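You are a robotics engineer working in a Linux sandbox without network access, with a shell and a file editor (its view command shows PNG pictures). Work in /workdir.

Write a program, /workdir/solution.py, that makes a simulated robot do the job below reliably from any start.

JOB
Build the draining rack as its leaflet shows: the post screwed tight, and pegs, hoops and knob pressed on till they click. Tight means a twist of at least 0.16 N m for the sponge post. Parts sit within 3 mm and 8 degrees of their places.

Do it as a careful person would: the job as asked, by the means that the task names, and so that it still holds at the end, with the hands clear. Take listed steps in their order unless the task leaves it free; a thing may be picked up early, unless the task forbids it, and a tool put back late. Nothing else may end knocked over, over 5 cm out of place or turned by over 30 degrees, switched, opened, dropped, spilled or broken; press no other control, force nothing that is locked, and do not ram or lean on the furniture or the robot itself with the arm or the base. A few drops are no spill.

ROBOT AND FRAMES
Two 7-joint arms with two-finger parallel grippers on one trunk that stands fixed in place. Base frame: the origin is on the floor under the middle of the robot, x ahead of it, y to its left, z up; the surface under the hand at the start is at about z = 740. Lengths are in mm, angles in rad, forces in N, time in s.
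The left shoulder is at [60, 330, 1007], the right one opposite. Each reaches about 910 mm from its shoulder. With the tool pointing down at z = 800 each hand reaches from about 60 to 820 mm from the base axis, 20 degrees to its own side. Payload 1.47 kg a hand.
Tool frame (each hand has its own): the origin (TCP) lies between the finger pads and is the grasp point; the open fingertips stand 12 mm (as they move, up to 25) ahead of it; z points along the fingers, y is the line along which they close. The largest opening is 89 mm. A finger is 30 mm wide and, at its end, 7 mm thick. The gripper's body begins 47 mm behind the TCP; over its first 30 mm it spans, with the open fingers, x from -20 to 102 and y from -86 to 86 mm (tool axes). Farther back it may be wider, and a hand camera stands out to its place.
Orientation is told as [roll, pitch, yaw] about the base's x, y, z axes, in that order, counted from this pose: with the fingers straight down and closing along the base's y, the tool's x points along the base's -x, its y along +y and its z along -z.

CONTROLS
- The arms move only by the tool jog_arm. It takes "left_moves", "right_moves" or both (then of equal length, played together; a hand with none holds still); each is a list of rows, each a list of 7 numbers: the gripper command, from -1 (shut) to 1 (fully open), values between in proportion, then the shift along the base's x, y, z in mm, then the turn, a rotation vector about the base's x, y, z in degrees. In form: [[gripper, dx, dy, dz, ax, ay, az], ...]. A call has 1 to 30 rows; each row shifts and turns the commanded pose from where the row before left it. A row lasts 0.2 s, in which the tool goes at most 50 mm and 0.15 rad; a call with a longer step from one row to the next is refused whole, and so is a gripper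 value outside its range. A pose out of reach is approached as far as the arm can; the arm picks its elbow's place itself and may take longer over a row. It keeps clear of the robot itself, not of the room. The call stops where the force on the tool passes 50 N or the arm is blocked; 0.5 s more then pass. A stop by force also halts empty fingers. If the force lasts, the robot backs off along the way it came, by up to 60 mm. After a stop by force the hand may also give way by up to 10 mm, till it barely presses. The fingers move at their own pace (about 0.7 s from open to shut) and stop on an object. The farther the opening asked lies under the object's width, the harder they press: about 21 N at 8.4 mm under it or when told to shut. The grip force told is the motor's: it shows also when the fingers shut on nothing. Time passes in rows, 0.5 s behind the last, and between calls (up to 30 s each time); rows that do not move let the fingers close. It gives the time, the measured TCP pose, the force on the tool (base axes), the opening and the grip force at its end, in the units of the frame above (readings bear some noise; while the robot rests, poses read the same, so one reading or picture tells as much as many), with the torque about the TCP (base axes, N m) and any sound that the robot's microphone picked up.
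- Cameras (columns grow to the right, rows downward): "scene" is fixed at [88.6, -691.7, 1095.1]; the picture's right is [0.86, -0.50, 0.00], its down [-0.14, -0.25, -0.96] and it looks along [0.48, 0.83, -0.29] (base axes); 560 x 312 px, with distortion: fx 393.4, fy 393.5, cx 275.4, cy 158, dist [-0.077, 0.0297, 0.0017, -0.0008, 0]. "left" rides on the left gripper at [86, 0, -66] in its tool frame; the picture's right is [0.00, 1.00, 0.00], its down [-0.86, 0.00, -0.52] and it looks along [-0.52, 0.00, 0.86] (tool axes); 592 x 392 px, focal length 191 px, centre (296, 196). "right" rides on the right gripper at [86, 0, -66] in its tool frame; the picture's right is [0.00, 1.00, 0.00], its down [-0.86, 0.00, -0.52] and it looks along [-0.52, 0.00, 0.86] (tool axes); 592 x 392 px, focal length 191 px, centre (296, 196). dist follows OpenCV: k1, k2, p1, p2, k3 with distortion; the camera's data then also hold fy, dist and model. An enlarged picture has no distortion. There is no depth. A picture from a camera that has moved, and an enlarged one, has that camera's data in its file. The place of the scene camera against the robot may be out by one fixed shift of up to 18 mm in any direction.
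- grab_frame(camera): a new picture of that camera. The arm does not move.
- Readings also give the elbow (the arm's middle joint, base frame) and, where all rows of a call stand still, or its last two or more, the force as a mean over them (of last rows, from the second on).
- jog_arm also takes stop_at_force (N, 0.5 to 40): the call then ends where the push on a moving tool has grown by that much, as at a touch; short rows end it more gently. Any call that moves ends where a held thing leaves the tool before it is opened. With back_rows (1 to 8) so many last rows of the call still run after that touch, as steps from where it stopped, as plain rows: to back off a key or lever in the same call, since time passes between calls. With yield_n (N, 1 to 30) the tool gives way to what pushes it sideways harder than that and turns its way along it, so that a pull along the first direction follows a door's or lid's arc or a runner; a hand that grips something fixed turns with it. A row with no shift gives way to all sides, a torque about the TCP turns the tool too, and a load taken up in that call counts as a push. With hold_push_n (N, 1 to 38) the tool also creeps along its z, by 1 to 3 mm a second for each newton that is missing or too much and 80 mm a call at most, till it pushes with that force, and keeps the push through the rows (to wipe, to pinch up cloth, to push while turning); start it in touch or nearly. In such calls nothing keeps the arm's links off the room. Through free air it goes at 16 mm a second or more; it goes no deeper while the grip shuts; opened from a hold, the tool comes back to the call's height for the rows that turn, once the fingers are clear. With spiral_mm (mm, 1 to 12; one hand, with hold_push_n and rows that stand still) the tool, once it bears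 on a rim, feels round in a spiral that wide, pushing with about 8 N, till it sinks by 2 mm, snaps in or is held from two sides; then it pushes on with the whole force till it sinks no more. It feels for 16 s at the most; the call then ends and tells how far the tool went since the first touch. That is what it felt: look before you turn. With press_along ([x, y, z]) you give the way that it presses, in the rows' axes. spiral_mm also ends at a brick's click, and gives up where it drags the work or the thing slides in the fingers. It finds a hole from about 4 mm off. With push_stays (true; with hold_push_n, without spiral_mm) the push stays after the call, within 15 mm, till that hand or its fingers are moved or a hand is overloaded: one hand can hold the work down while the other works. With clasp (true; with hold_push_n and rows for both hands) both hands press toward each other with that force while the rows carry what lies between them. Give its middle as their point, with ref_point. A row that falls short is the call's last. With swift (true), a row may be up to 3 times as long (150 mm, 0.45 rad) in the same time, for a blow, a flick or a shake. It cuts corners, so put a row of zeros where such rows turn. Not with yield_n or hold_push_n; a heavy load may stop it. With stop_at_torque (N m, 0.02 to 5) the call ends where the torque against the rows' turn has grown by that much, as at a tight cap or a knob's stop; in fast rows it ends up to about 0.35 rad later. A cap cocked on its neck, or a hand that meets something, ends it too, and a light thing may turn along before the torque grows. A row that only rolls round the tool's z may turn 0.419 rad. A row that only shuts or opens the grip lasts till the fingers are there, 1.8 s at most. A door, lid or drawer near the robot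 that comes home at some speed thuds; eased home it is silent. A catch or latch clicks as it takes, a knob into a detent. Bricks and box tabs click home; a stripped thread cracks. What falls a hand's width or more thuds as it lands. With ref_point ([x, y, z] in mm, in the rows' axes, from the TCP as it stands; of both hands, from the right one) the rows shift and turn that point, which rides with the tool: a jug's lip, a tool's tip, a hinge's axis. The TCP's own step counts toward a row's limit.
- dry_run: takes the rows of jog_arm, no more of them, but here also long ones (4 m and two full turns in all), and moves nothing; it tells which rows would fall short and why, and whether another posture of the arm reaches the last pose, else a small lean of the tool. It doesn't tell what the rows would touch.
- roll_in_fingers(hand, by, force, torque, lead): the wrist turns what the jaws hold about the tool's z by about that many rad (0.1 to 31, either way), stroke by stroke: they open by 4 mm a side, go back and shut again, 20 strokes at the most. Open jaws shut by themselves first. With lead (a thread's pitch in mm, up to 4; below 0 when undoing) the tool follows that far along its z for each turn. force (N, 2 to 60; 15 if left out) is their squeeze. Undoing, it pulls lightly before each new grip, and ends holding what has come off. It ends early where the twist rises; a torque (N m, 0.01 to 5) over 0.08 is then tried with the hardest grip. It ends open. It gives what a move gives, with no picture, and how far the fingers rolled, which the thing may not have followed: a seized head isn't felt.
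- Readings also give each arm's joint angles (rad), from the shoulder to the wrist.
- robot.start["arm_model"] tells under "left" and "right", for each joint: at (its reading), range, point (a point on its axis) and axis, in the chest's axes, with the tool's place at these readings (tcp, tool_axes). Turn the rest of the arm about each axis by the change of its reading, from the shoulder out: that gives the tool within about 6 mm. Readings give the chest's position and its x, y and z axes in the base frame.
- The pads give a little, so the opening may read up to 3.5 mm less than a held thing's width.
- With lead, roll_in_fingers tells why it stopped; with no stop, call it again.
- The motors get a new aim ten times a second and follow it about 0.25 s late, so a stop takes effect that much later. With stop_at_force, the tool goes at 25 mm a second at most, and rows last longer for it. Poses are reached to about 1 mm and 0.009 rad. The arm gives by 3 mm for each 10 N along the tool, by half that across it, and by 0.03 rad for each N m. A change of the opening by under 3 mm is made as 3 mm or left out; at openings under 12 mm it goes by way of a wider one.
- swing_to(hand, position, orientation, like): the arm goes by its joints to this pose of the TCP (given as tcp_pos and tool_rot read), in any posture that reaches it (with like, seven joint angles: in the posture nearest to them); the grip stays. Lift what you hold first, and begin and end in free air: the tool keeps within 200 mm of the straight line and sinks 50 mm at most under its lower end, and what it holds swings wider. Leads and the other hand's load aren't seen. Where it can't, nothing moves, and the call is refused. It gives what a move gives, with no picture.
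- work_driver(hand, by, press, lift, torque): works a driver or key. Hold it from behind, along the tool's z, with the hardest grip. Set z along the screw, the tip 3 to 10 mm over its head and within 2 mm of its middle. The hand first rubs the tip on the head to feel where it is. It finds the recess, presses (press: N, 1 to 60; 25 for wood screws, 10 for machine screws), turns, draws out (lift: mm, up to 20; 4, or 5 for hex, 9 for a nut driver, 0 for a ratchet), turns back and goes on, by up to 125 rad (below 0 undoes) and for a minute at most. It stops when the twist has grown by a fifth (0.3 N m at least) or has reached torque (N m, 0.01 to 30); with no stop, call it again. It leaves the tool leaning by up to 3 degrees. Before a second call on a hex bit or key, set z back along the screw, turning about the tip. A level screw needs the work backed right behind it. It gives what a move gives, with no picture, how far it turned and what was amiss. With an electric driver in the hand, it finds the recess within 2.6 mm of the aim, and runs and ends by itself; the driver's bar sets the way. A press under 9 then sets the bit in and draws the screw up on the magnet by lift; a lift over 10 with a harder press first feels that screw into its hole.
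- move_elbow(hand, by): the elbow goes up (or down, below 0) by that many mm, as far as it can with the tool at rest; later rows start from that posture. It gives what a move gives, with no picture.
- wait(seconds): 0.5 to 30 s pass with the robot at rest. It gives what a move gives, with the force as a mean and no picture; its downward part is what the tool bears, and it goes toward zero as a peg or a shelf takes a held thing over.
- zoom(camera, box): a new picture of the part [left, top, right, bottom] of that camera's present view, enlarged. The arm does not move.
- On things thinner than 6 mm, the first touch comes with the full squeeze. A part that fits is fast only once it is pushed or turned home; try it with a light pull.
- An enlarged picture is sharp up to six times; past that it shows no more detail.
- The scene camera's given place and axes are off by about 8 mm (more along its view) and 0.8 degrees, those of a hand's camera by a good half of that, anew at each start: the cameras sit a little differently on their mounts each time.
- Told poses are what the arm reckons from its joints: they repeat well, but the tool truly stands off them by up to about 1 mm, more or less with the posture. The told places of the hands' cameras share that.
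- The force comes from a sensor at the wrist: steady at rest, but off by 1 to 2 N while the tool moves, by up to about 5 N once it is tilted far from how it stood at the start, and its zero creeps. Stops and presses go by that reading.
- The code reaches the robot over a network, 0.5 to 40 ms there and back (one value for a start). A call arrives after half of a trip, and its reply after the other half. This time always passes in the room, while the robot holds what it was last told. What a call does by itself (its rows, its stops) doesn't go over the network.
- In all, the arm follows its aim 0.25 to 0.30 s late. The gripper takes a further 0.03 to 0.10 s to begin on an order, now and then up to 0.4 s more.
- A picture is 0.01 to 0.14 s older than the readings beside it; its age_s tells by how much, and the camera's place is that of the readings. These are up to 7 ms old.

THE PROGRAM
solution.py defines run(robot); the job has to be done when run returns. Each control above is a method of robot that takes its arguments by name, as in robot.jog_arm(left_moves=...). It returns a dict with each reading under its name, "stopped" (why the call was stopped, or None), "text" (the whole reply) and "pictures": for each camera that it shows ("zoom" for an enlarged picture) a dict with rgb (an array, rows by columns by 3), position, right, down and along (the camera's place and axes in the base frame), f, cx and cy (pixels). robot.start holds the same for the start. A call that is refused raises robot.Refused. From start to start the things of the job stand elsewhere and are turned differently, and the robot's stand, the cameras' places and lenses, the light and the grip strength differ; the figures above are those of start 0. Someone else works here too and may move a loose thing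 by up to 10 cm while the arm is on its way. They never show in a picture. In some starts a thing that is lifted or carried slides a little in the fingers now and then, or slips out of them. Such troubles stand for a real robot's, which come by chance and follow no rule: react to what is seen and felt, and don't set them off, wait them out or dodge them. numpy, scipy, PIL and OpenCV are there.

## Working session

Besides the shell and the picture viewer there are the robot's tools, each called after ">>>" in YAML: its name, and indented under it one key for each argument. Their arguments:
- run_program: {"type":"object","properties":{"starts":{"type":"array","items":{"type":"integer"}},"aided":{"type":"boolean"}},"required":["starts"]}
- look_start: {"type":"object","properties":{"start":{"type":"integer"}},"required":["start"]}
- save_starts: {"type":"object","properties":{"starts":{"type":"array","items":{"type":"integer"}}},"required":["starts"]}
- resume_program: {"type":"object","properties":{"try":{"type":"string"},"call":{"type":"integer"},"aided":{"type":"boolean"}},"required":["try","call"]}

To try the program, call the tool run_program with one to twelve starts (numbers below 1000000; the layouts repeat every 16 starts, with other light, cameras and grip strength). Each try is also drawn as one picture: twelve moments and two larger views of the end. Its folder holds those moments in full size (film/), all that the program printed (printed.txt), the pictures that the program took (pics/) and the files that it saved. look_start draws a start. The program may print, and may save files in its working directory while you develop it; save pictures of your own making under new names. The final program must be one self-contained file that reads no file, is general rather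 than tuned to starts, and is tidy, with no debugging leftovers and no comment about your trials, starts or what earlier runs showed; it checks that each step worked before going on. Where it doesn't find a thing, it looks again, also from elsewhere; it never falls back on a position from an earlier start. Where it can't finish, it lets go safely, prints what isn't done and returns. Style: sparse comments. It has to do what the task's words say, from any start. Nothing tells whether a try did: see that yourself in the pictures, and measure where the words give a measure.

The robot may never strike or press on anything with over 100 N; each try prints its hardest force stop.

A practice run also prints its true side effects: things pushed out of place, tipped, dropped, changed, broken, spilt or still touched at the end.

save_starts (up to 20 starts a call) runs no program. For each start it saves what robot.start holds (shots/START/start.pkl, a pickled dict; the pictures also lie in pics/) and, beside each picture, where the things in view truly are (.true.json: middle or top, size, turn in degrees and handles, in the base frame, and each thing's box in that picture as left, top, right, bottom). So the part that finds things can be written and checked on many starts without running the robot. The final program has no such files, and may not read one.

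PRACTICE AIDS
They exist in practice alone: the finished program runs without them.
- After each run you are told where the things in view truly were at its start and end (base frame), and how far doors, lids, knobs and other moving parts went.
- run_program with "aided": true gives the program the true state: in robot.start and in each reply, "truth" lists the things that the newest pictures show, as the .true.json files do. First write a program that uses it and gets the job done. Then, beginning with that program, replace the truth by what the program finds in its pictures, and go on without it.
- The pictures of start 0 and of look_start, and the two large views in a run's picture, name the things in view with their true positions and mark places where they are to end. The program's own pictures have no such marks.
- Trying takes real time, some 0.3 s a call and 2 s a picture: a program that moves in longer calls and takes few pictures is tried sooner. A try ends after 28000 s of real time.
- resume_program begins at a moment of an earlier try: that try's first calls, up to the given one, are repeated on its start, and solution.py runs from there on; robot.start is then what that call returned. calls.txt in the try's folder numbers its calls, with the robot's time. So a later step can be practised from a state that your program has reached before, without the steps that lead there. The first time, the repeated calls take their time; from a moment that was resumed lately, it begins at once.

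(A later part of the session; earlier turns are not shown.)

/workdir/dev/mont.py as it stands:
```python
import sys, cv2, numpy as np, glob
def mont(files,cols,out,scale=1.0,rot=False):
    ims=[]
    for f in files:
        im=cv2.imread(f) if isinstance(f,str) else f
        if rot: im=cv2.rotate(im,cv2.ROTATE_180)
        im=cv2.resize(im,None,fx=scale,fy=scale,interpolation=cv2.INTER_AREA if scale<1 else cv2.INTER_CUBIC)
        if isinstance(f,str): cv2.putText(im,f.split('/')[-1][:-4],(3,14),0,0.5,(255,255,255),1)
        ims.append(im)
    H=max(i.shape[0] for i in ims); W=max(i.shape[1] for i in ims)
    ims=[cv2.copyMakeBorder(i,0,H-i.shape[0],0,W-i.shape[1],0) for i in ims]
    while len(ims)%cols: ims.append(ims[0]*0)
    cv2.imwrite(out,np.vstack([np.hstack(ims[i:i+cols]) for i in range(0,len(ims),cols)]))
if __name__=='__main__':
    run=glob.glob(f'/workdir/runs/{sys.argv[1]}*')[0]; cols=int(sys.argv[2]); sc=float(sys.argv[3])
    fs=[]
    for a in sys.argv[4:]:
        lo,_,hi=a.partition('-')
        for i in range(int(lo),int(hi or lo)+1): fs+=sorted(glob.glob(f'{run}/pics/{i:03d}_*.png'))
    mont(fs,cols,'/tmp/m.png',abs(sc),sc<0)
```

>>> run_program:
  starts: [16,17,18,19]
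  aided: true

```text
start 16: the program ran to its end; ended at 53 s after 34 calls; force stops 0; side effects: none; picture: runs/013_start16/film.png
truly, at the start (base frame, mm): draining rack base middle [637.0, 6.0, 752.0], turned -92.0 degrees; peg tip middle [421.0, 197.0, 750.0], turned 54.0 degrees; peg tip middle [519.0, 69.0, 750.0], turned -105.0 degrees; peg tip middle [498.0, 203.0, 750.0], turned -26.0 degrees; peg tip middle [523.0, 363.0, 750.0], turned -176.0 degrees; cutlery beaker middle [660.0, -231.0, 780.0], turned -94.0 degrees; cutlery divider middle [514.0, -248.0, 788.0], turned -19.0 degrees; sponge dish middle [572.0, -330.0, 747.0], turned 80.0 degrees; brush hanger middle [501.0, -29.0, 747.0], turned -171.0 degrees; plate hoop middle [552.0, 277.0, 779.0], turned -119.0 degrees; plate hoop middle [675.0, 321.0, 779.0], turned -112.0 degrees; plate hoop middle [674.0, 258.0, 779.0], turned -106.0 degrees; plate hoop middle [632.0, 200.0, 779.0], turned -84.0 degrees; cup peg middle [833.0, 269.0, 750.0], turned 43.0 degrees; cup peg middle [427.0, 68.0, 750.0], turned -108.0 degrees; cup peg middle [412.0, 286.0, 750.0], turned -177.0 degrees
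truly, at the end (base frame, mm): draining rack base middle [637.0, 6.0, 752.0], turned -92.0 degrees; peg tip middle [421.0, 197.0, 750.0], turned 54.0 degrees; peg tip middle [519.0, 69.0, 750.0], turned -105.0 degrees; peg tip middle [498.0, 203.0, 750.0], turned -26.0 degrees; peg tip middle [523.0, 363.0, 750.0], turned -176.0 degrees; cutlery beaker middle [660.0, -231.0, 780.0], turned -94.0 degrees; cutlery divider middle [514.0, -248.0, 788.0], turned -19.0 degrees; sponge dish middle [572.0, -330.0, 747.0], turned 80.0 degrees; brush hanger middle [501.0, -29.0, 747.0], turned -171.0 degrees; plate hoop middle [552.0, 277.0, 779.0], turned -119.0 degrees; plate hoop middle [675.0, 321.0, 779.0], turned -112.0 degrees; plate hoop middle [674.0, 258.0, 779.0], turned -106.0 degrees; plate hoop middle [632.0, 200.0, 779.0], turned -84.0 degrees; cup peg middle [833.0, 269.0, 750.0], turned 43.0 degrees; cup peg middle [427.0, 68.0, 750.0], turned -108.0 degrees; cup peg middle [412.0, 286.0, 750.0], turned -177.0 degrees
wall 1798225927.976043
wall 1798225990.2850513 62.309009075164795 sim 52.8

start 17: the program ran to its end; ended at 54 s after 34 calls; force stops 0; side effects: none; picture: runs/013_start17/film.png
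truly, at the start (base frame, mm): draining rack base middle [637.0, -20.0, 752.0], turned -91.0 degrees; peg tip middle [451.0, 313.0, 750.0], turned -16.0 degrees; peg tip middle [410.0, 347.0, 750.0], turned 73.0 degrees; peg tip middle [512.0, 212.0, 750.0], turned -100.0 degrees; peg tip middle [561.0, 153.0, 750.0], turned -41.0 degrees; cutlery beaker middle [505.0, -222.0, 780.0], turned 59.0 degrees; cutlery divider middle [734.0, -273.0, 788.0], turned 74.0 degrees; sponge dish middle [406.0, -268.0, 747.0], turned 86.0 degrees; brush hanger middle [440.0, 36.0, 747.0], turned 83.0 degrees; plate hoop middle [587.0, 361.0, 779.0], turned -104.0 degrees; plate hoop middle [662.0, 282.0, 779.0], turned -84.0 degrees; plate hoop middle [643.0, 232.0, 779.0], turned -91.0 degrees; plate hoop middle [674.0, 162.0, 779.0], turned -104.0 degrees; cup peg middle [768.0, 284.0, 750.0], turned -68.0 degrees; cup peg middle [463.0, 196.0, 750.0], turned -139.0 degrees; cup peg middle [381.0, 250.0, 750.0], turned -141.0 degrees
truly, at the end (base frame, mm): draining rack base middle [637.0, -20.0, 752.0], turned -91.0 degrees; peg tip middle [451.0, 313.0, 750.0], turned -16.0 degrees; peg tip middle [410.0, 347.0, 750.0], turned 73.0 degrees; peg tip middle [512.0, 212.0, 750.0], turned -100.0 degrees; peg tip middle [561.0, 153.0, 750.0], turned -41.0 degrees; cutlery beaker middle [505.0, -222.0, 780.0], turned 59.0 degrees; cutlery divider middle [734.0, -273.0, 788.0], turned 74.0 degrees; sponge dish middle [406.0, -268.0, 747.0], turned 86.0 degrees; brush hanger middle [440.0, 36.0, 747.0], turned 83.0 degrees; plate hoop middle [587.0, 361.0, 779.0], turned -104.0 degrees; plate hoop middle [662.0, 282.0, 779.0], turned -84.0 degrees; plate hoop middle [643.0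, 232.0, 779.0], turned -91.0 degrees; plate hoop middle [674.0, 162.0, 779.0], turned -104.0 degrees; cup peg middle [768.0, 284.0, 750.0], turned -68.0 degrees; cup peg middle [463.0, 196.0, 750.0], turned -139.0 degrees; cup peg middle [381.0, 250.0, 750.0], turned -141.0 degrees
wall 1798225927.7663527
wall 1798225992.4598646 64.69351267814636 sim 53.5

start 18: the program ran to its end; ended at 51 s after 34 calls; force stops 0; side effects: none; picture: runs/013_start18/film.png
truly, at the start (base frame, mm): draining rack base middle [687.0, -112.0, 752.0], turned -87.0 degrees; peg tip middle [548.0, 149.0, 750.0], turned -41.0 degrees; peg tip middle [645.0, 131.0, 750.0], turned 73.0 degrees; peg tip middle [484.0, 94.0, 750.0], turned 40.0 degrees; peg tip middle [591.0, 191.0, 750.0], turned 1.0 degrees; cutlery beaker middle [686.0, -332.0, 780.0], turned -86.0 degrees; cutlery divider middle [819.0, -404.0, 788.0], turned 55.0 degrees; sponge dish middle [560.0, -329.0, 747.0], turned 162.0 degrees; brush hanger middle [473.0, -316.0, 747.0], turned 72.0 degrees; plate hoop middle [785.0, 256.0, 779.0], turned -78.0 degrees; plate hoop middle [689.0, 191.0, 779.0], turned -82.0 degrees; plate hoop middle [735.0, 131.0, 779.0], turned -80.0 degrees; plate hoop middle [647.0, 64.0, 779.0], turned -84.0 degrees; cup peg middle [449.0, 264.0, 750.0], turned 178.0 degrees; cup peg middle [526.0, 5.0, 750.0], turned 176.0 degrees; cup peg middle [534.0, -141.0, 750.0], turned -100.0 degrees
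truly, at the end (base frame, mm): draining rack base middle [687.0, -112.0, 752.0], turned -87.0 degrees; peg tip middle [548.0, 149.0, 750.0], turned -41.0 degrees; peg tip middle [645.0, 131.0, 750.0], turned 73.0 degrees; peg tip middle [484.0, 94.0, 750.0], turned 40.0 degrees; peg tip middle [591.0, 191.0, 750.0], turned 1.0 degrees; cutlery beaker middle [686.0, -332.0, 780.0], turned -86.0 degrees; cutlery divider middle [819.0, -404.0, 788.0], turned 55.0 degrees; sponge dish middle [560.0, -329.0, 747.0], turned 162.0 degrees; brush hanger middle [473.0, -316.0, 747.0], turned 72.0 degrees; plate hoop middle [785.0, 256.0, 779.0], turned -78.0 degrees; plate hoop middle [689.0, 191.0, 779.0], turned -82.0 degrees; plate hoop middle [735.0, 131.0, 779.0], turned -80.0 degrees; plate hoop middle [647.0, 64.0, 779.0], turned -84.0 degrees; cup peg middle [449.0, 264.0, 750.0], turned 178.0 degrees; cup peg middle [526.0, 5.0, 750.0], turned 176.0 degrees; cup peg middle [534.0, -141.0, 750.0], turned -100.0 degrees
wall 1798225927.1189091
wall 1798225988.595517 61.47660827636719 sim 51.1

start 19: the program ran to its end; ended at 52 s after 34 calls; force stops 0; side effects: none; picture: runs/013_start19/film.png
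truly, at the start (base frame, mm): draining rack base middle [639.0, -87.0, 752.0], turned -89.0 degrees; peg tip middle [531.0, 336.0, 750.0], turned -18.0 degrees; peg tip middle [466.0, -118.0, 750.0], turned 68.0 degrees; peg tip middle [501.0, 247.0, 750.0], turned 106.0 degrees; peg tip middle [501.0, -270.0, 750.0], turned -9.0 degrees; cutlery beaker middle [424.0, -238.0, 780.0], turned -23.0 degrees; cutlery divider middle [796.0, -395.0, 788.0], turned -55.0 degrees; sponge dish middle [391.0, -366.0, 747.0], turned -144.0 degrees; brush hanger middle [476.0, -50.0, 747.0], turned 45.0 degrees; plate hoop middle [692.0, 247.0, 779.0], turned -92.0 degrees; plate hoop middle [691.0, 194.0, 779.0], turned -86.0 degrees; plate hoop middle [598.0, 136.0, 779.0], turned -103.0 degrees; plate hoop middle [662.0, 83.0, 779.0], turned -92.0 degrees; cup peg middle [426.0, 98.0, 750.0], turned -76.0 degrees; cup peg middle [582.0, 210.0, 750.0], turned -87.0 degrees; cup peg middle [368.0, -16.0, 750.0], turned 99.0 degrees
truly, at the end (base frame, mm): draining rack base middle [639.0, -87.0, 752.0], turned -89.0 degrees; peg tip middle [531.0, 336.0, 750.0], turned -18.0 degrees; peg tip middle [466.0, -118.0, 750.0], turned 68.0 degrees; peg tip middle [501.0, 247.0, 750.0], turned 106.0 degrees; peg tip middle [501.0, -270.0, 750.0], turned -9.0 degrees; cutlery beaker middle [424.0, -238.0, 780.0], turned -23.0 degrees; cutlery divider middle [796.0, -395.0, 788.0], turned -55.0 degrees; sponge dish middle [391.0, -366.0, 747.0], turned -144.0 degrees; brush hanger middle [476.0, -50.0, 747.0], turned 45.0 degrees; plate hoop middle [692.0, 247.0, 779.0], turned -92.0 degrees; plate hoop middle [691.0, 194.0, 779.0], turned -86.0 degrees; plate hoop middle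 [598.0, 136.0, 779.0], turned -103.0 degrees; plate hoop middle [662.0, 83.0, 779.0], turned -92.0 degrees; cup peg middle [426.0, 98.0, 750.0], turned -76.0 degrees; cup peg middle [582.0, 210.0, 750.0], turned -87.0 degrees; cup peg middle [368.0, -16.0, 750.0], turned 99.0 degrees
wall 1798225927.5605109
wall 1798225990.4569561 62.896445751190186 sim 52.0
```

>>> run_program:
  starts: [20,21,22,23,24,25,26,27,28,29,30,31]
  aided: true

```text
start 20: the program ran to its end; ended at 52 s after 34 calls; force stops 0; side effects: none; picture: runs/014_start20/film.png
truly, at the start (base frame, mm): draining rack base middle [663.0, 52.0, 752.0], turned -91.0 degrees; peg tip middle [476.0, 333.0, 750.0], turned -84.0 degrees; peg tip middle [490.0, 295.0, 750.0], turned -85.0 degrees; peg tip middle [537.0, 182.0, 750.0], turned -70.0 degrees; peg tip middle [540.0, 126.0, 750.0], turned 163.0 degrees; cutlery beaker middle [587.0, -174.0, 780.0], turned -17.0 degrees; cutlery divider middle [824.0, -227.0, 788.0], turned 155.0 degrees; sponge dish middle [477.0, 35.0, 747.0], turned -127.0 degrees; brush hanger middle [500.0, -116.0, 747.0], turned 91.0 degrees; plate hoop middle [725.0, 369.0, 779.0], turned -94.0 degrees; plate hoop middle [703.0, 327.0, 779.0], turned -91.0 degrees; plate hoop middle [587.0, 229.0, 779.0], turned -84.0 degrees; plate hoop middle [709.0, 262.0, 779.0], turned -89.0 degrees; cup peg middle [565.0, 318.0, 750.0], turned -19.0 degrees; cup peg middle [548.0, 397.0, 750.0], turned 140.0 degrees; cup peg middle [453.0, 164.0, 750.0], turned -98.0 degrees
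truly, at the end (base frame, mm): draining rack base middle [663.0, 52.0, 752.0], turned -91.0 degrees; peg tip middle [476.0, 333.0, 750.0], turned -84.0 degrees; peg tip middle [490.0, 295.0, 750.0], turned -85.0 degrees; peg tip middle [537.0, 182.0, 750.0], turned -70.0 degrees; peg tip middle [540.0, 126.0, 750.0], turned 163.0 degrees; cutlery beaker middle [587.0, -174.0, 780.0], turned -17.0 degrees; cutlery divider middle [824.0, -227.0, 788.0], turned 155.0 degrees; sponge dish middle [477.0, 35.0, 747.0], turned -127.0 degrees; brush hanger middle [500.0, -116.0, 747.0], turned 91.0 degrees; plate hoop middle [725.0, 369.0, 779.0], turned -94.0 degrees; plate hoop middle [703.0, 327.0, 779.0], turned -91.0 degrees; plate hoop middle [587.0, 229.0, 779.0], turned -84.0 degrees; plate hoop middle [709.0, 262.0, 779.0], turned -89.0 degrees; cup peg middle [565.0, 318.0, 750.0], turned -19.0 degrees; cup peg middle [548.0, 397.0, 750.0], turned 140.0 degrees; cup peg middle [453.0, 164.0, 750.0], turned -98.0 degrees
wall 1798226050.8257325
wall 1798226119.5981524 68.77242016792297 sim 51.7

start 21: the program ran to its end; ended at 50 s after 34 calls; force stops 0; side effects: none; picture: runs/014_start21/film.png
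truly, at the start (base frame, mm): draining rack base middle [577.0, -150.0, 752.0], turned -90.0 degrees; peg tip middle [786.0, 126.0, 750.0], turned 107.0 degrees; peg tip middle [564.0, 158.0, 750.0], turned -16.0 degrees; peg tip middle [488.0, -393.0, 750.0], turned -6.0 degrees; peg tip middle [484.0, 50.0, 750.0], turned 179.0 degrees; cutlery beaker middle [748.0, -450.0, 780.0], turned -60.0 degrees; cutlery divider middle [409.0, -407.0, 788.0], turned 89.0 degrees; sponge dish middle [593.0, -383.0, 747.0], turned 60.0 degrees; brush hanger middle [369.0, -269.0, 747.0], turned 82.0 degrees; plate hoop middle [605.0, 203.0, 779.0], turned -88.0 degrees; plate hoop middle [646.0, 144.0, 779.0], turned -75.0 degrees; plate hoop middle [626.0, 87.0, 779.0], turned -78.0 degrees; plate hoop middle [621.0, 21.0, 779.0], turned -92.0 degrees; cup peg middle [389.0, 25.0, 750.0], turned -117.0 degrees; cup peg middle [408.0, 148.0, 750.0], turned -166.0 degrees; cup peg middle [412.0, -182.0, 750.0], turned -174.0 degrees
truly, at the end (base frame, mm): draining rack base middle [577.0, -150.0, 752.0], turned -90.0 degrees; peg tip middle [786.0, 126.0, 750.0], turned 107.0 degrees; peg tip middle [564.0, 158.0, 750.0], turned -16.0 degrees; peg tip middle [488.0, -393.0, 750.0], turned -6.0 degrees; peg tip middle [484.0, 50.0, 750.0], turned 179.0 degrees; cutlery beaker middle [748.0, -450.0, 780.0], turned -60.0 degrees; cutlery divider middle [409.0, -407.0, 788.0], turned 89.0 degrees; sponge dish middle [593.0, -383.0, 747.0], turned 60.0 degrees; brush hanger middle [369.0, -269.0, 747.0], turned 82.0 degrees; plate hoop middle [605.0, 203.0, 779.0], turned -88.0 degrees; plate hoop middle [646.0, 144.0, 779.0], turned -75.0 degrees; plate hoop middle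 [626.0, 87.0, 779.0], turned -78.0 degrees; plate hoop middle [621.0, 21.0, 779.0], turned -92.0 degrees; cup peg middle [389.0, 25.0, 750.0], turned -117.0 degrees; cup peg middle [408.0, 148.0, 750.0], turned -166.0 degrees; cup peg middle [412.0, -182.0, 750.0], turned -174.0 degrees
wall 1798226082.4719837
wall 1798226148.0069578 65.53497457504272 sim 50.2

start 22: the program ran to its end; ended at 53 s after 34 calls; force stops 0; side effects: none; picture: runs/014_start22/film.png
truly, at the start (base frame, mm): draining rack base middle [634.0, -36.0, 752.0], turned -89.0 degrees; peg tip middle [489.0, -112.0, 750.0], turned -97.0 degrees; peg tip middle [413.0, -70.0, 750.0], turned 79.0 degrees; peg tip middle [470.0, 245.0, 750.0], turned -149.0 degrees; peg tip middle [389.0, 162.0, 750.0], turned -105.0 degrees; cutlery beaker middle [636.0, -311.0, 780.0], turned -178.0 degrees; cutlery divider middle [418.0, -274.0, 788.0], turned 167.0 degrees; sponge dish middle [767.0, -302.0, 747.0], turned 26.0 degrees; brush hanger middle [497.0, -30.0, 747.0], turned 14.0 degrees; plate hoop middle [764.0, 252.0, 779.0], turned -108.0 degrees; plate hoop middle [625.0, 261.0, 779.0], turned -120.0 degrees; plate hoop middle [666.0, 184.0, 779.0], turned -86.0 degrees; plate hoop middle [640.0, 143.0, 779.0], turned -84.0 degrees; cup peg middle [517.0, 347.0, 750.0], turned 66.0 degrees; cup peg middle [474.0, 167.0, 750.0], turned -139.0 degrees; cup peg middle [469.0, 60.0, 750.0], turned 150.0 degrees
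truly, at the end (base frame, mm): draining rack base middle [634.0, -36.0, 752.0], turned -89.0 degrees; peg tip middle [489.0, -112.0, 750.0], turned -97.0 degrees; peg tip middle [413.0, -70.0, 750.0], turned 79.0 degrees; peg tip middle [470.0, 245.0, 750.0], turned -149.0 degrees; peg tip middle [389.0, 162.0, 750.0], turned -105.0 degrees; cutlery beaker middle [636.0, -311.0, 780.0], turned -178.0 degrees; cutlery divider middle [418.0, -274.0, 788.0], turned 167.0 degrees; sponge dish middle [767.0, -302.0, 747.0], turned 26.0 degrees; brush hanger middle [497.0, -30.0, 747.0], turned 14.0 degrees; plate hoop middle [764.0, 252.0, 779.0], turned -108.0 degrees; plate hoop middle [625.0, 261.0, 779.0], turned -120.0 degrees; plate hoop middle [666.0, 184.0, 779.0], turned -86.0 degrees; plate hoop middle [640.0, 143.0, 779.0], turned -84.0 degrees; cup peg middle [517.0, 347.0, 750.0], turned 66.0 degrees; cup peg middle [474.0, 167.0, 750.0], turned -139.0 degrees; cup peg middle [469.0, 60.0, 750.0], turned 150.0 degrees
wall 1798226116.5376844
wall 1798226181.1866434 64.64895915985107 sim 52.8

start 23: the program ran to its end; ended at 51 s after 33 calls; force stops 0; side effects: none; picture: runs/014_start23/film.png
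truly, at the start (base frame, mm): draining rack base middle [727.0, -100.0, 752.0], turned -90.0 degrees; peg tip middle [477.0, 59.0, 750.0], turned -177.0 degrees; peg tip middle [538.0, -144.0, 750.0], turned 0.0 degrees; peg tip middle [499.0, -238.0, 750.0], turned 108.0 degrees; peg tip middle [662.0, 88.0, 750.0], turned 152.0 degrees; cutlery beaker middle [709.0, -405.0, 780.0], turned 32.0 degrees; cutlery divider middle [805.0, -390.0, 788.0], turned 133.0 degrees; sponge dish middle [581.0, -276.0, 747.0], turned -56.0 degrees; brush hanger middle [497.0, 6.0, 747.0], turned 7.0 degrees; plate hoop middle [723.0, 244.0, 779.0], turned -56.0 degrees; plate hoop middle [763.0, 182.0, 779.0], turned -89.0 degrees; plate hoop middle [716.0, 133.0, 779.0], turned -90.0 degrees; plate hoop middle [758.0, 75.0, 779.0], turned -97.0 degrees; cup peg middle [538.0, 85.0, 750.0], turned 165.0 degrees; cup peg middle [609.0, 168.0, 750.0], turned -22.0 degrees; cup peg middle [514.0, 313.0, 750.0], turned -169.0 degrees
truly, at the end (base frame, mm): draining rack base middle [727.0, -100.0, 752.0], turned -90.0 degrees; peg tip middle [477.0, 59.0, 750.0], turned -177.0 degrees; peg tip middle [538.0, -144.0, 750.0], turned 0.0 degrees; peg tip middle [499.0, -238.0, 750.0], turned 108.0 degrees; peg tip middle [662.0, 88.0, 750.0], turned 152.0 degrees; cutlery beaker middle [709.0, -405.0, 780.0], turned 32.0 degrees; cutlery divider middle [805.0, -390.0, 788.0], turned 133.0 degrees; sponge dish middle [581.0, -276.0, 747.0], turned -56.0 degrees; brush hanger middle [497.0, 6.0, 747.0], turned 7.0 degrees; plate hoop middle [723.0, 244.0, 779.0], turned -56.0 degrees; plate hoop middle [763.0, 182.0, 779.0], turned -89.0 degrees; plate hoop middle [716.0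, 133.0, 779.0], turned -90.0 degrees; plate hoop middle [758.0, 75.0, 779.0], turned -97.0 degrees; cup peg middle [538.0, 85.0, 750.0], turned 165.0 degrees; cup peg middle [609.0, 168.0, 750.0], turned -22.0 degrees; cup peg middle [514.0, 313.0, 750.0], turned -169.0 degrees
wall 1798226051.1138878
wall 1798226117.7992811 66.68539381027222 sim 51.0

start 24: the program ran to its end; ended at 50 s after 34 calls; force stops 0; side effects: none; picture: runs/014_start24/film.png
truly, at the start (base frame, mm): draining rack base middle [655.0, -48.0, 752.0], turned 93.0 degrees; peg tip middle [544.0, 214.0, 750.0], turned -69.0 degrees; peg tip middle [573.0, 340.0, 750.0], turned 94.0 degrees; peg tip middle [434.0, -275.0, 750.0], turned 84.0 degrees; peg tip middle [470.0, 244.0, 750.0], turned -152.0 degrees; cutlery beaker middle [586.0, -255.0, 780.0], turned -112.0 degrees; cutlery divider middle [834.0, -347.0, 788.0], turned 78.0 degrees; sponge dish middle [487.0, -176.0, 747.0], turned -86.0 degrees; brush hanger middle [494.0, -31.0, 747.0], turned 104.0 degrees; plate hoop middle [781.0, 290.0, 779.0], turned -112.0 degrees; plate hoop middle [651.0, 269.0, 779.0], turned -63.0 degrees; plate hoop middle [594.0, 142.0, 779.0], turned -84.0 degrees; plate hoop middle [706.0, 179.0, 779.0], turned -99.0 degrees; cup peg middle [483.0, 166.0, 750.0], turned 150.0 degrees; cup peg middle [822.0, 209.0, 750.0], turned 12.0 degrees; cup peg middle [480.0, 59.0, 750.0], turned -126.0 degrees
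truly, at the end (base frame, mm): draining rack base middle [655.0, -48.0, 752.0], turned 93.0 degrees; peg tip middle [544.0, 214.0, 750.0], turned -69.0 degrees; peg tip middle [573.0, 340.0, 750.0], turned 94.0 degrees; peg tip middle [434.0, -275.0, 750.0], turned 84.0 degrees; peg tip middle [470.0, 244.0, 750.0], turned -152.0 degrees; cutlery beaker middle [586.0, -255.0, 780.0], turned -112.0 degrees; cutlery divider middle [834.0, -347.0, 788.0], turned 78.0 degrees; sponge dish middle [487.0, -176.0, 747.0], turned -86.0 degrees; brush hanger middle [494.0, -31.0, 747.0], turned 104.0 degrees; plate hoop middle [781.0, 290.0, 779.0], turned -112.0 degrees; plate hoop middle [651.0, 269.0, 779.0], turned -63.0 degrees; plate hoop middle [594.0, 142.0, 779.0], turned -84.0 degrees; plate hoop middle [706.0, 179.0, 779.0], turned -99.0 degrees; cup peg middle [483.0, 166.0, 750.0], turned 150.0 degrees; cup peg middle [822.0, 209.0, 750.0], turned 12.0 degrees; cup peg middle [480.0, 59.0, 750.0], turned -126.0 degrees
wall 1798226118.8232412
wall 1798226180.432899 61.609658002853394 sim 49.9

start 25: the program ran to its end; ended at 51 s after 34 calls; force stops 0; side effects: none; picture: runs/014_start25/film.png
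truly, at the start (base frame, mm): draining rack base middle [591.0, -95.0, 752.0], turned -88.0 degrees; peg tip middle [740.0, 175.0, 750.0], turned 18.0 degrees; peg tip middle [457.0, 27.0, 750.0], turned -116.0 degrees; peg tip middle [462.0, -177.0, 750.0], turned -170.0 degrees; peg tip middle [468.0, -25.0, 750.0], turned 146.0 degrees; cutlery beaker middle [451.0, -304.0, 780.0], turned 161.0 degrees; cutlery divider middle [386.0, -191.0, 788.0], turned -165.0 degrees; sponge dish middle [508.0, -416.0, 747.0], turned -30.0 degrees; brush hanger middle [357.0, -325.0, 747.0], turned 75.0 degrees; plate hoop middle [560.0, 260.0, 779.0], turned -76.0 degrees; plate hoop middle [610.0, 191.0, 779.0], turned -67.0 degrees; plate hoop middle [500.0, 117.0, 779.0], turned -95.0 degrees; plate hoop middle [631.0, 114.0, 779.0], turned -111.0 degrees; cup peg middle [385.0, 343.0, 750.0], turned -178.0 degrees; cup peg middle [343.0, 126.0, 750.0], turned -135.0 degrees; cup peg middle [364.0, 41.0, 750.0], turned -150.0 degrees
truly, at the end (base frame, mm): draining rack base middle [591.0, -95.0, 752.0], turned -88.0 degrees; peg tip middle [740.0, 175.0, 750.0], turned 18.0 degrees; peg tip middle [457.0, 27.0, 750.0], turned -116.0 degrees; peg tip middle [462.0, -177.0, 750.0], turned -170.0 degrees; peg tip middle [468.0, -25.0, 750.0], turned 146.0 degrees; cutlery beaker middle [451.0, -304.0, 780.0], turned 161.0 degrees; cutlery divider middle [386.0, -191.0, 788.0], turned -165.0 degrees; sponge dish middle [508.0, -416.0, 747.0], turned -30.0 degrees; brush hanger middle [357.0, -325.0, 747.0], turned 75.0 degrees; plate hoop middle [560.0, 260.0, 779.0], turned -76.0 degrees; plate hoop middle [610.0, 191.0, 779.0], turned -67.0 degrees; plate hoop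 middle [500.0, 117.0, 779.0], turned -95.0 degrees; plate hoop middle [631.0, 114.0, 779.0], turned -111.0 degrees; cup peg middle [385.0, 343.0, 750.0], turned -178.0 degrees; cup peg middle [343.0, 126.0, 750.0], turned -135.0 degrees; cup peg middle [364.0, 41.0, 750.0], turned -150.0 degrees
wall 1798226118.6966934
wall 1798226181.582256 62.885563373565674 sim 50.7

start 26: the program ran to its end; ended at 54 s after 34 calls; force stops 0; side effects: none; picture: runs/014_start26/film.png
truly, at the start (base frame, mm): draining rack base middle [677.0, 50.0, 752.0], turned -90.0 degrees; peg tip middle [614.0, 335.0, 750.0], turned -92.0 degrees; peg tip middle [495.0, 179.0, 750.0], turned -105.0 degrees; peg tip middle [485.0, 320.0, 750.0], turned -54.0 degrees; peg tip middle [509.0, -93.0, 750.0], turned -46.0 degrees; cutlery beaker middle [718.0, -244.0, 780.0], turned -140.0 degrees; cutlery divider middle [814.0, -228.0, 788.0], turned -78.0 degrees; sponge dish middle [476.0, 18.0, 747.0], turned 75.0 degrees; brush hanger middle [731.0, -145.0, 747.0], turned -98.0 degrees; plate hoop middle [740.0, 388.0, 779.0], turned -95.0 degrees; plate hoop middle [790.0, 328.0, 779.0], turned -101.0 degrees; plate hoop middle [662.0, 282.0, 779.0], turned -95.0 degrees; plate hoop middle [607.0, 228.0, 779.0], turned -78.0 degrees; cup peg middle [519.0, 422.0, 750.0], turned -169.0 degrees; cup peg middle [499.0, 244.0, 750.0], turned -147.0 degrees; cup peg middle [508.0, 128.0, 750.0], turned -132.0 degrees
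truly, at the end (base frame, mm): draining rack base middle [677.0, 50.0, 752.0], turned -90.0 degrees; peg tip middle [614.0, 335.0, 750.0], turned -92.0 degrees; peg tip middle [495.0, 179.0, 750.0], turned -105.0 degrees; peg tip middle [485.0, 320.0, 750.0], turned -54.0 degrees; peg tip middle [509.0, -93.0, 750.0], turned -46.0 degrees; cutlery beaker middle [718.0, -244.0, 780.0], turned -140.0 degrees; cutlery divider middle [814.0, -228.0, 788.0], turned -78.0 degrees; sponge dish middle [476.0, 18.0, 747.0], turned 75.0 degrees; brush hanger middle [731.0, -145.0, 747.0], turned -98.0 degrees; plate hoop middle [790.0, 328.0, 779.0], turned -101.0 degrees; plate hoop middle [662.0, 282.0, 779.0], turned -95.0 degrees; plate hoop middle [607.0, 228.0, 779.0], turned -78.0 degrees; cup peg middle [519.0, 422.0, 750.0], turned -169.0 degrees; cup peg middle [499.0, 244.0, 750.0], turned -147.0 degrees; cup peg middle [508.0, 128.0, 750.0], turned -132.0 degrees; cup peg middle [609.0, 397.0, 750.0], turned -156.0 degrees
wall 1798226120.0915556
wall 1798226185.1920924 65.10053706169128 sim 53.5

start 27: the program ran to its end; ended at 50 s after 33 calls; force stops 0; side effects: none; picture: runs/014_start27/film.png
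truly, at the start (base frame, mm): draining rack base middle [677.0, 0.0, 752.0], turned -90.0 degrees; peg tip middle [452.0, 96.0, 750.0], turned -174.0 degrees; peg tip middle [519.0, 374.0, 750.0], turned 16.0 degrees; peg tip middle [451.0, -129.0, 750.0], turned 162.0 degrees; peg tip middle [520.0, 304.0, 750.0], turned 93.0 degrees; cutlery beaker middle [722.0, -204.0, 780.0], turned -166.0 degrees; cutlery divider middle [520.0, -303.0, 788.0], turned 50.0 degrees; sponge dish middle [592.0, -198.0, 747.0], turned -75.0 degrees; brush hanger middle [475.0, -221.0, 747.0], turned 22.0 degrees; plate hoop middle [709.0, 347.0, 779.0], turned -98.0 degrees; plate hoop middle [625.0, 286.0, 779.0], turned -85.0 degrees; plate hoop middle [796.0, 246.0, 779.0], turned -70.0 degrees; plate hoop middle [670.0, 226.0, 779.0], turned -91.0 degrees; cup peg middle [547.0, 212.0, 750.0], turned -172.0 degrees; cup peg middle [513.0, -50.0, 750.0], turned -76.0 degrees; cup peg middle [511.0, 109.0, 750.0], turned -145.0 degrees
truly, at the end (base frame, mm): draining rack base middle [677.0, 0.0, 752.0], turned -90.0 degrees; peg tip middle [452.0, 96.0, 750.0], turned -174.0 degrees; peg tip middle [519.0, 374.0, 750.0], turned 16.0 degrees; peg tip middle [451.0, -129.0, 750.0], turned 162.0 degrees; peg tip middle [520.0, 304.0, 750.0], turned 93.0 degrees; cutlery beaker middle [722.0, -204.0, 780.0], turned -166.0 degrees; cutlery divider middle [520.0, -303.0, 788.0], turned 50.0 degrees; sponge dish middle [592.0, -198.0, 747.0], turned -75.0 degrees; brush hanger middle [475.0, -221.0, 747.0], turned 22.0 degrees; plate hoop middle [709.0, 347.0, 779.0], turned -98.0 degrees; plate hoop middle [625.0, 286.0, 779.0], turned -85.0 degrees; plate hoop middle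 [796.0, 246.0, 779.0], turned -70.0 degrees; plate hoop middle [670.0, 226.0, 779.0], turned -91.0 degrees; cup peg middle [547.0, 212.0, 750.0], turned -172.0 degrees; cup peg middle [513.0, -50.0, 750.0], turned -76.0 degrees; cup peg middle [511.0, 109.0, 750.0], turned -145.0 degrees
wall 1798226051.0284562
wall 1798226118.6258886 67.59743285179138 sim 49.8

start 28: the program ran to its end; ended at 51 s after 34 calls; force stops 0; side effects: none; picture: runs/014_start28/film.png
truly, at the start (base frame, mm): draining rack base middle [602.0, -103.0, 752.0], turned -85.0 degrees; peg tip middle [471.0, -110.0, 750.0], turned 104.0 degrees; peg tip middle [763.0, 238.0, 750.0], turned -160.0 degrees; peg tip middle [397.0, 154.0, 750.0], turned 133.0 degrees; peg tip middle [502.0, 70.0, 750.0], turned -6.0 degrees; cutlery beaker middle [752.0, -360.0, 780.0], turned 7.0 degrees; cutlery divider middle [670.0, -352.0, 788.0], turned 87.0 degrees; sponge dish middle [592.0, -389.0, 747.0], turned -88.0 degrees; brush hanger middle [480.0, -399.0, 747.0], turned 99.0 degrees; plate hoop middle [654.0, 225.0, 779.0], turned -98.0 degrees; plate hoop middle [613.0, 180.0, 779.0], turned -86.0 degrees; plate hoop middle [625.0, 131.0, 779.0], turned -76.0 degrees; plate hoop middle [578.0, 78.0, 779.0], turned -98.0 degrees; cup peg middle [474.0, 312.0, 750.0], turned 53.0 degrees; cup peg middle [506.0, 173.0, 750.0], turned -134.0 degrees; cup peg middle [815.0, 164.0, 750.0], turned 179.0 degrees
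truly, at the end (base frame, mm): draining rack base middle [602.0, -103.0, 752.0], turned -85.0 degrees; peg tip middle [471.0, -110.0, 750.0], turned 104.0 degrees; peg tip middle [763.0, 238.0, 750.0], turned -160.0 degrees; peg tip middle [397.0, 154.0, 750.0], turned 133.0 degrees; peg tip middle [502.0, 70.0, 750.0], turned -6.0 degrees; cutlery beaker middle [752.0, -360.0, 780.0], turned 7.0 degrees; cutlery divider middle [670.0, -352.0, 788.0], turned 87.0 degrees; sponge dish middle [592.0, -389.0, 747.0], turned -88.0 degrees; brush hanger middle [480.0, -399.0, 747.0], turned 99.0 degrees; plate hoop middle [654.0, 225.0, 779.0], turned -98.0 degrees; plate hoop middle [613.0, 180.0, 779.0], turned -86.0 degrees; plate hoop middle [625.0, 131.0, 779.0], turned -76.0 degrees; plate hoop middle [578.0, 78.0, 779.0], turned -98.0 degrees; cup peg middle [474.0, 312.0, 750.0], turned 53.0 degrees; cup peg middle [506.0, 173.0, 750.0], turned -134.0 degrees; cup peg middle [478.0, 268.0, 750.0], turned 116.0 degrees
wall 1798226083.31849
wall 1798226149.3000865 65.98159694671631 sim 50.9

start 29: the program ran to its end; ended at 52 s after 34 calls; force stops 0; side effects: none; picture: runs/014_start29/film.png
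truly, at the start (base frame, mm): draining rack base middle [677.0, -157.0, 752.0], turned -91.0 degrees; peg tip middle [436.0, 161.0, 750.0], turned -89.0 degrees; peg tip middle [504.0, 64.0, 750.0], turned 25.0 degrees; peg tip middle [549.0, 177.0, 750.0], turned 159.0 degrees; peg tip middle [439.0, 81.0, 750.0], turned -113.0 degrees; cutlery beaker middle [508.0, -324.0, 780.0], turned 12.0 degrees; cutlery divider middle [506.0, -430.0, 788.0], turned -136.0 degrees; sponge dish middle [665.0, -438.0, 747.0], turned -140.0 degrees; brush hanger middle [456.0, -239.0, 747.0], turned -129.0 degrees; plate hoop middle [748.0, 190.0, 779.0], turned -68.0 degrees; plate hoop middle [641.0, 179.0, 779.0], turned -109.0 degrees; plate hoop middle [701.0, 95.0, 779.0], turned -99.0 degrees; plate hoop middle [710.0, 27.0, 779.0], turned -99.0 degrees; cup peg middle [515.0, -99.0, 750.0], turned 131.0 degrees; cup peg middle [524.0, 0.0, 750.0], turned -133.0 degrees; cup peg middle [564.0, 123.0, 750.0], turned -126.0 degrees
truly, at the end (base frame, mm): draining rack base middle [677.0, -157.0, 752.0], turned -91.0 degrees; peg tip middle [436.0, 161.0, 750.0], turned -89.0 degrees; peg tip middle [504.0, 64.0, 750.0], turned 25.0 degrees; peg tip middle [549.0, 177.0, 750.0], turned 159.0 degrees; peg tip middle [439.0, 81.0, 750.0], turned -113.0 degrees; cutlery beaker middle [508.0, -324.0, 780.0], turned 12.0 degrees; cutlery divider middle [506.0, -430.0, 788.0], turned -136.0 degrees; sponge dish middle [665.0, -438.0, 747.0], turned -140.0 degrees; brush hanger middle [456.0, -239.0, 747.0], turned -129.0 degrees; plate hoop middle [748.0, 190.0, 779.0], turned -68.0 degrees; plate hoop middle [641.0, 179.0, 779.0], turned -109.0 degrees; plate hoop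 middle [701.0, 95.0, 779.0], turned -99.0 degrees; plate hoop middle [710.0, 27.0, 779.0], turned -99.0 degrees; cup peg middle [515.0, -99.0, 750.0], turned 131.0 degrees; cup peg middle [524.0, 0.0, 750.0], turned -133.0 degrees; cup peg middle [564.0, 123.0, 750.0], turned -126.0 degrees
wall 1798226050.9617429
wall 1798226120.3883111 69.42656874656677 sim 52.2

start 30: the program ran to its end; ended at 48 s after 34 calls; force stops 0; side effects: none; picture: runs/014_start30/film.png
truly, at the start (base frame, mm): draining rack base middle [627.0, -50.0, 752.0], turned -90.0 degrees; peg tip middle [488.0, -38.0, 750.0], turned -22.0 degrees; peg tip middle [414.0, 342.0, 750.0], turned -12.0 degrees; peg tip middle [433.0, -40.0, 750.0], turned 92.0 degrees; peg tip middle [390.0, -18.0, 750.0], turned 139.0 degrees; cutlery beaker middle [672.0, -293.0, 780.0], turned -80.0 degrees; cutlery divider middle [760.0, -369.0, 788.0], turned -47.0 degrees; sponge dish middle [434.0, -121.0, 747.0], turned 62.0 degrees; brush hanger middle [547.0, -333.0, 747.0], turned -7.0 degrees; plate hoop middle [644.0, 300.0, 779.0], turned -108.0 degrees; plate hoop middle [650.0, 229.0, 779.0], turned -98.0 degrees; plate hoop middle [534.0, 215.0, 779.0], turned -114.0 degrees; plate hoop middle [672.0, 176.0, 779.0], turned -92.0 degrees; cup peg middle [504.0, 124.0, 750.0], turned -135.0 degrees; cup peg middle [439.0, 252.0, 750.0], turned -111.0 degrees; cup peg middle [534.0, 309.0, 750.0], turned 119.0 degrees
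truly, at the end (base frame, mm): draining rack base middle [627.0, -50.0, 752.0], turned -90.0 degrees; peg tip middle [488.0, -38.0, 750.0], turned -22.0 degrees; peg tip middle [414.0, 342.0, 750.0], turned -12.0 degrees; peg tip middle [433.0, -40.0, 750.0], turned 92.0 degrees; peg tip middle [390.0, -18.0, 750.0], turned 139.0 degrees; cutlery beaker middle [672.0, -293.0, 780.0], turned -80.0 degrees; sponge dish middle [434.0, -121.0, 747.0], turned 62.0 degrees; brush hanger middle [547.0, -333.0, 747.0], turned -7.0 degrees; plate hoop middle [644.0, 300.0, 779.0], turned -108.0 degrees; plate hoop middle [650.0, 229.0, 779.0], turned -98.0 degrees; plate hoop middle [534.0, 215.0, 779.0], turned -114.0 degrees; plate hoop middle [672.0, 176.0, 779.0], turned -92.0 degrees; cup peg middle [504.0, 124.0, 750.0], turned -135.0 degrees; cup peg middle [439.0, 252.0, 750.0], turned -111.0 degrees; cup peg middle [534.0, 309.0, 750.0], turned 119.0 degrees; cup peg middle [441.0, 35.0, 750.0], turned 58.0 degrees
wall 1798226084.3183014
wall 1798226148.8087816 64.49048066139221 sim 47.8

start 31: the program ran to its end; ended at 55 s after 34 calls; force stops 0; side effects: none; picture: runs/014_start31/film.png
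truly, at the start (base frame, mm): draining rack base middle [661.0, -2.0, 752.0], turned -88.0 degrees; peg tip middle [439.0, 144.0, 750.0], turned 79.0 degrees; peg tip middle [477.0, -33.0, 750.0], turned 2.0 degrees; peg tip middle [516.0, 328.0, 750.0], turned -14.0 degrees; peg tip middle [541.0, -181.0, 750.0], turned -119.0 degrees; cutlery beaker middle [725.0, -218.0, 780.0], turned -53.0 degrees; cutlery divider middle [522.0, -289.0, 788.0], turned 172.0 degrees; sponge dish middle [609.0, -258.0, 747.0], turned 162.0 degrees; brush hanger middle [691.0, -338.0, 747.0], turned 172.0 degrees; plate hoop middle [778.0, 321.0, 779.0], turned -86.0 degrees; plate hoop middle [809.0, 276.0, 779.0], turned -87.0 degrees; plate hoop middle [687.0, 241.0, 779.0], turned -102.0 degrees; plate hoop middle [701.0, 183.0, 779.0], turned -98.0 degrees; cup peg middle [509.0, 250.0, 750.0], turned 141.0 degrees; cup peg middle [450.0, 339.0, 750.0], turned 127.0 degrees; cup peg middle [592.0, 220.0, 750.0], turned -168.0 degrees
truly, at the end (base frame, mm): draining rack base middle [661.0, -2.0, 752.0], turned -88.0 degrees; peg tip middle [439.0, 144.0, 750.0], turned 79.0 degrees; peg tip middle [477.0, -33.0, 750.0], turned 2.0 degrees; peg tip middle [516.0, 328.0, 750.0], turned -14.0 degrees; peg tip middle [541.0, -181.0, 750.0], turned -119.0 degrees; cutlery beaker middle [725.0, -218.0, 780.0], turned -53.0 degrees; cutlery divider middle [522.0, -289.0, 788.0], turned 172.0 degrees; sponge dish middle [609.0, -258.0, 747.0], turned 162.0 degrees; brush hanger middle [691.0, -338.0, 747.0], turned 172.0 degrees; plate hoop middle [778.0, 321.0, 779.0], turned -86.0 degrees; plate hoop middle [809.0, 276.0, 779.0], turned -87.0 degrees; plate hoop middle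 [687.0, 241.0, 779.0], turned -102.0 degrees; plate hoop middle [701.0, 183.0, 779.0], turned -98.0 degrees; cup peg middle [509.0, 250.0, 750.0], turned 141.0 degrees; cup peg middle [450.0, 339.0, 750.0], turned 127.0 degrees; cup peg middle [592.0, 220.0, 750.0], turned -168.0 degrees
wall 1798226083.7282393
wall 1798226153.0351958 69.30695676803589 sim 55.2
```

```bash
cd /workdir; cat > dev/data.py <<'E'
import pickle,glob,numpy as np
def load(n):
    return pickle.load(open(glob.glob(f'/workdir/runs/01[34]_start{n}/log.pkl')[0],'rb'))
E
python3 - <<'E'
import sys; sys.path.insert(0,'/workdir/dev')
from mont import mont; from data import *
d=load(23)
mont([e['pic']['rgb'][...,::-1].copy() for e in d['log'] if e['tag'] in('survey','fingers')]+[e['pic']['rgb'][...,::-1].copy() for e in d['log'] if e['tag']=='calib'][:2],3,'/tmp/m.png',1)
print([ (e['tag'],e['side'],e['opening']) for e in d['log']]); print(d['log'][3]['pic'].keys())
E
```

```text
[('start', 'left', 88.8), ('start', 'right', 88.8), ('scene', 'right', 88.8), ('survey', 'left', 88.8), ('survey', 'right', 88.8), ('survey', 'left', 88.8), ('survey', 'right', 88.8), ('survey', 'left', 88.8), ('fingers', 'left', 88.8), ('survey', 'right', 88.8), ('fingers', 'right', 88.8), ('survey', 'left', 88.8), ('survey', 'right', 88.8), ('calib', 'right', 88.8), ('calib', 'right', 88.8), ('calib', 'right', 88.8), ('calib', 'right', 88.8), ('calib', 'left', 88.8), ('calib', 'left', 88.8), ('calib', 'left', 88.8), ('calib', 'left', 88.8)]
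dict_keys(['position', 'right', 'down', 'along', 'f', 'cx', 'cy', 'age_s', 'rgb'])
```

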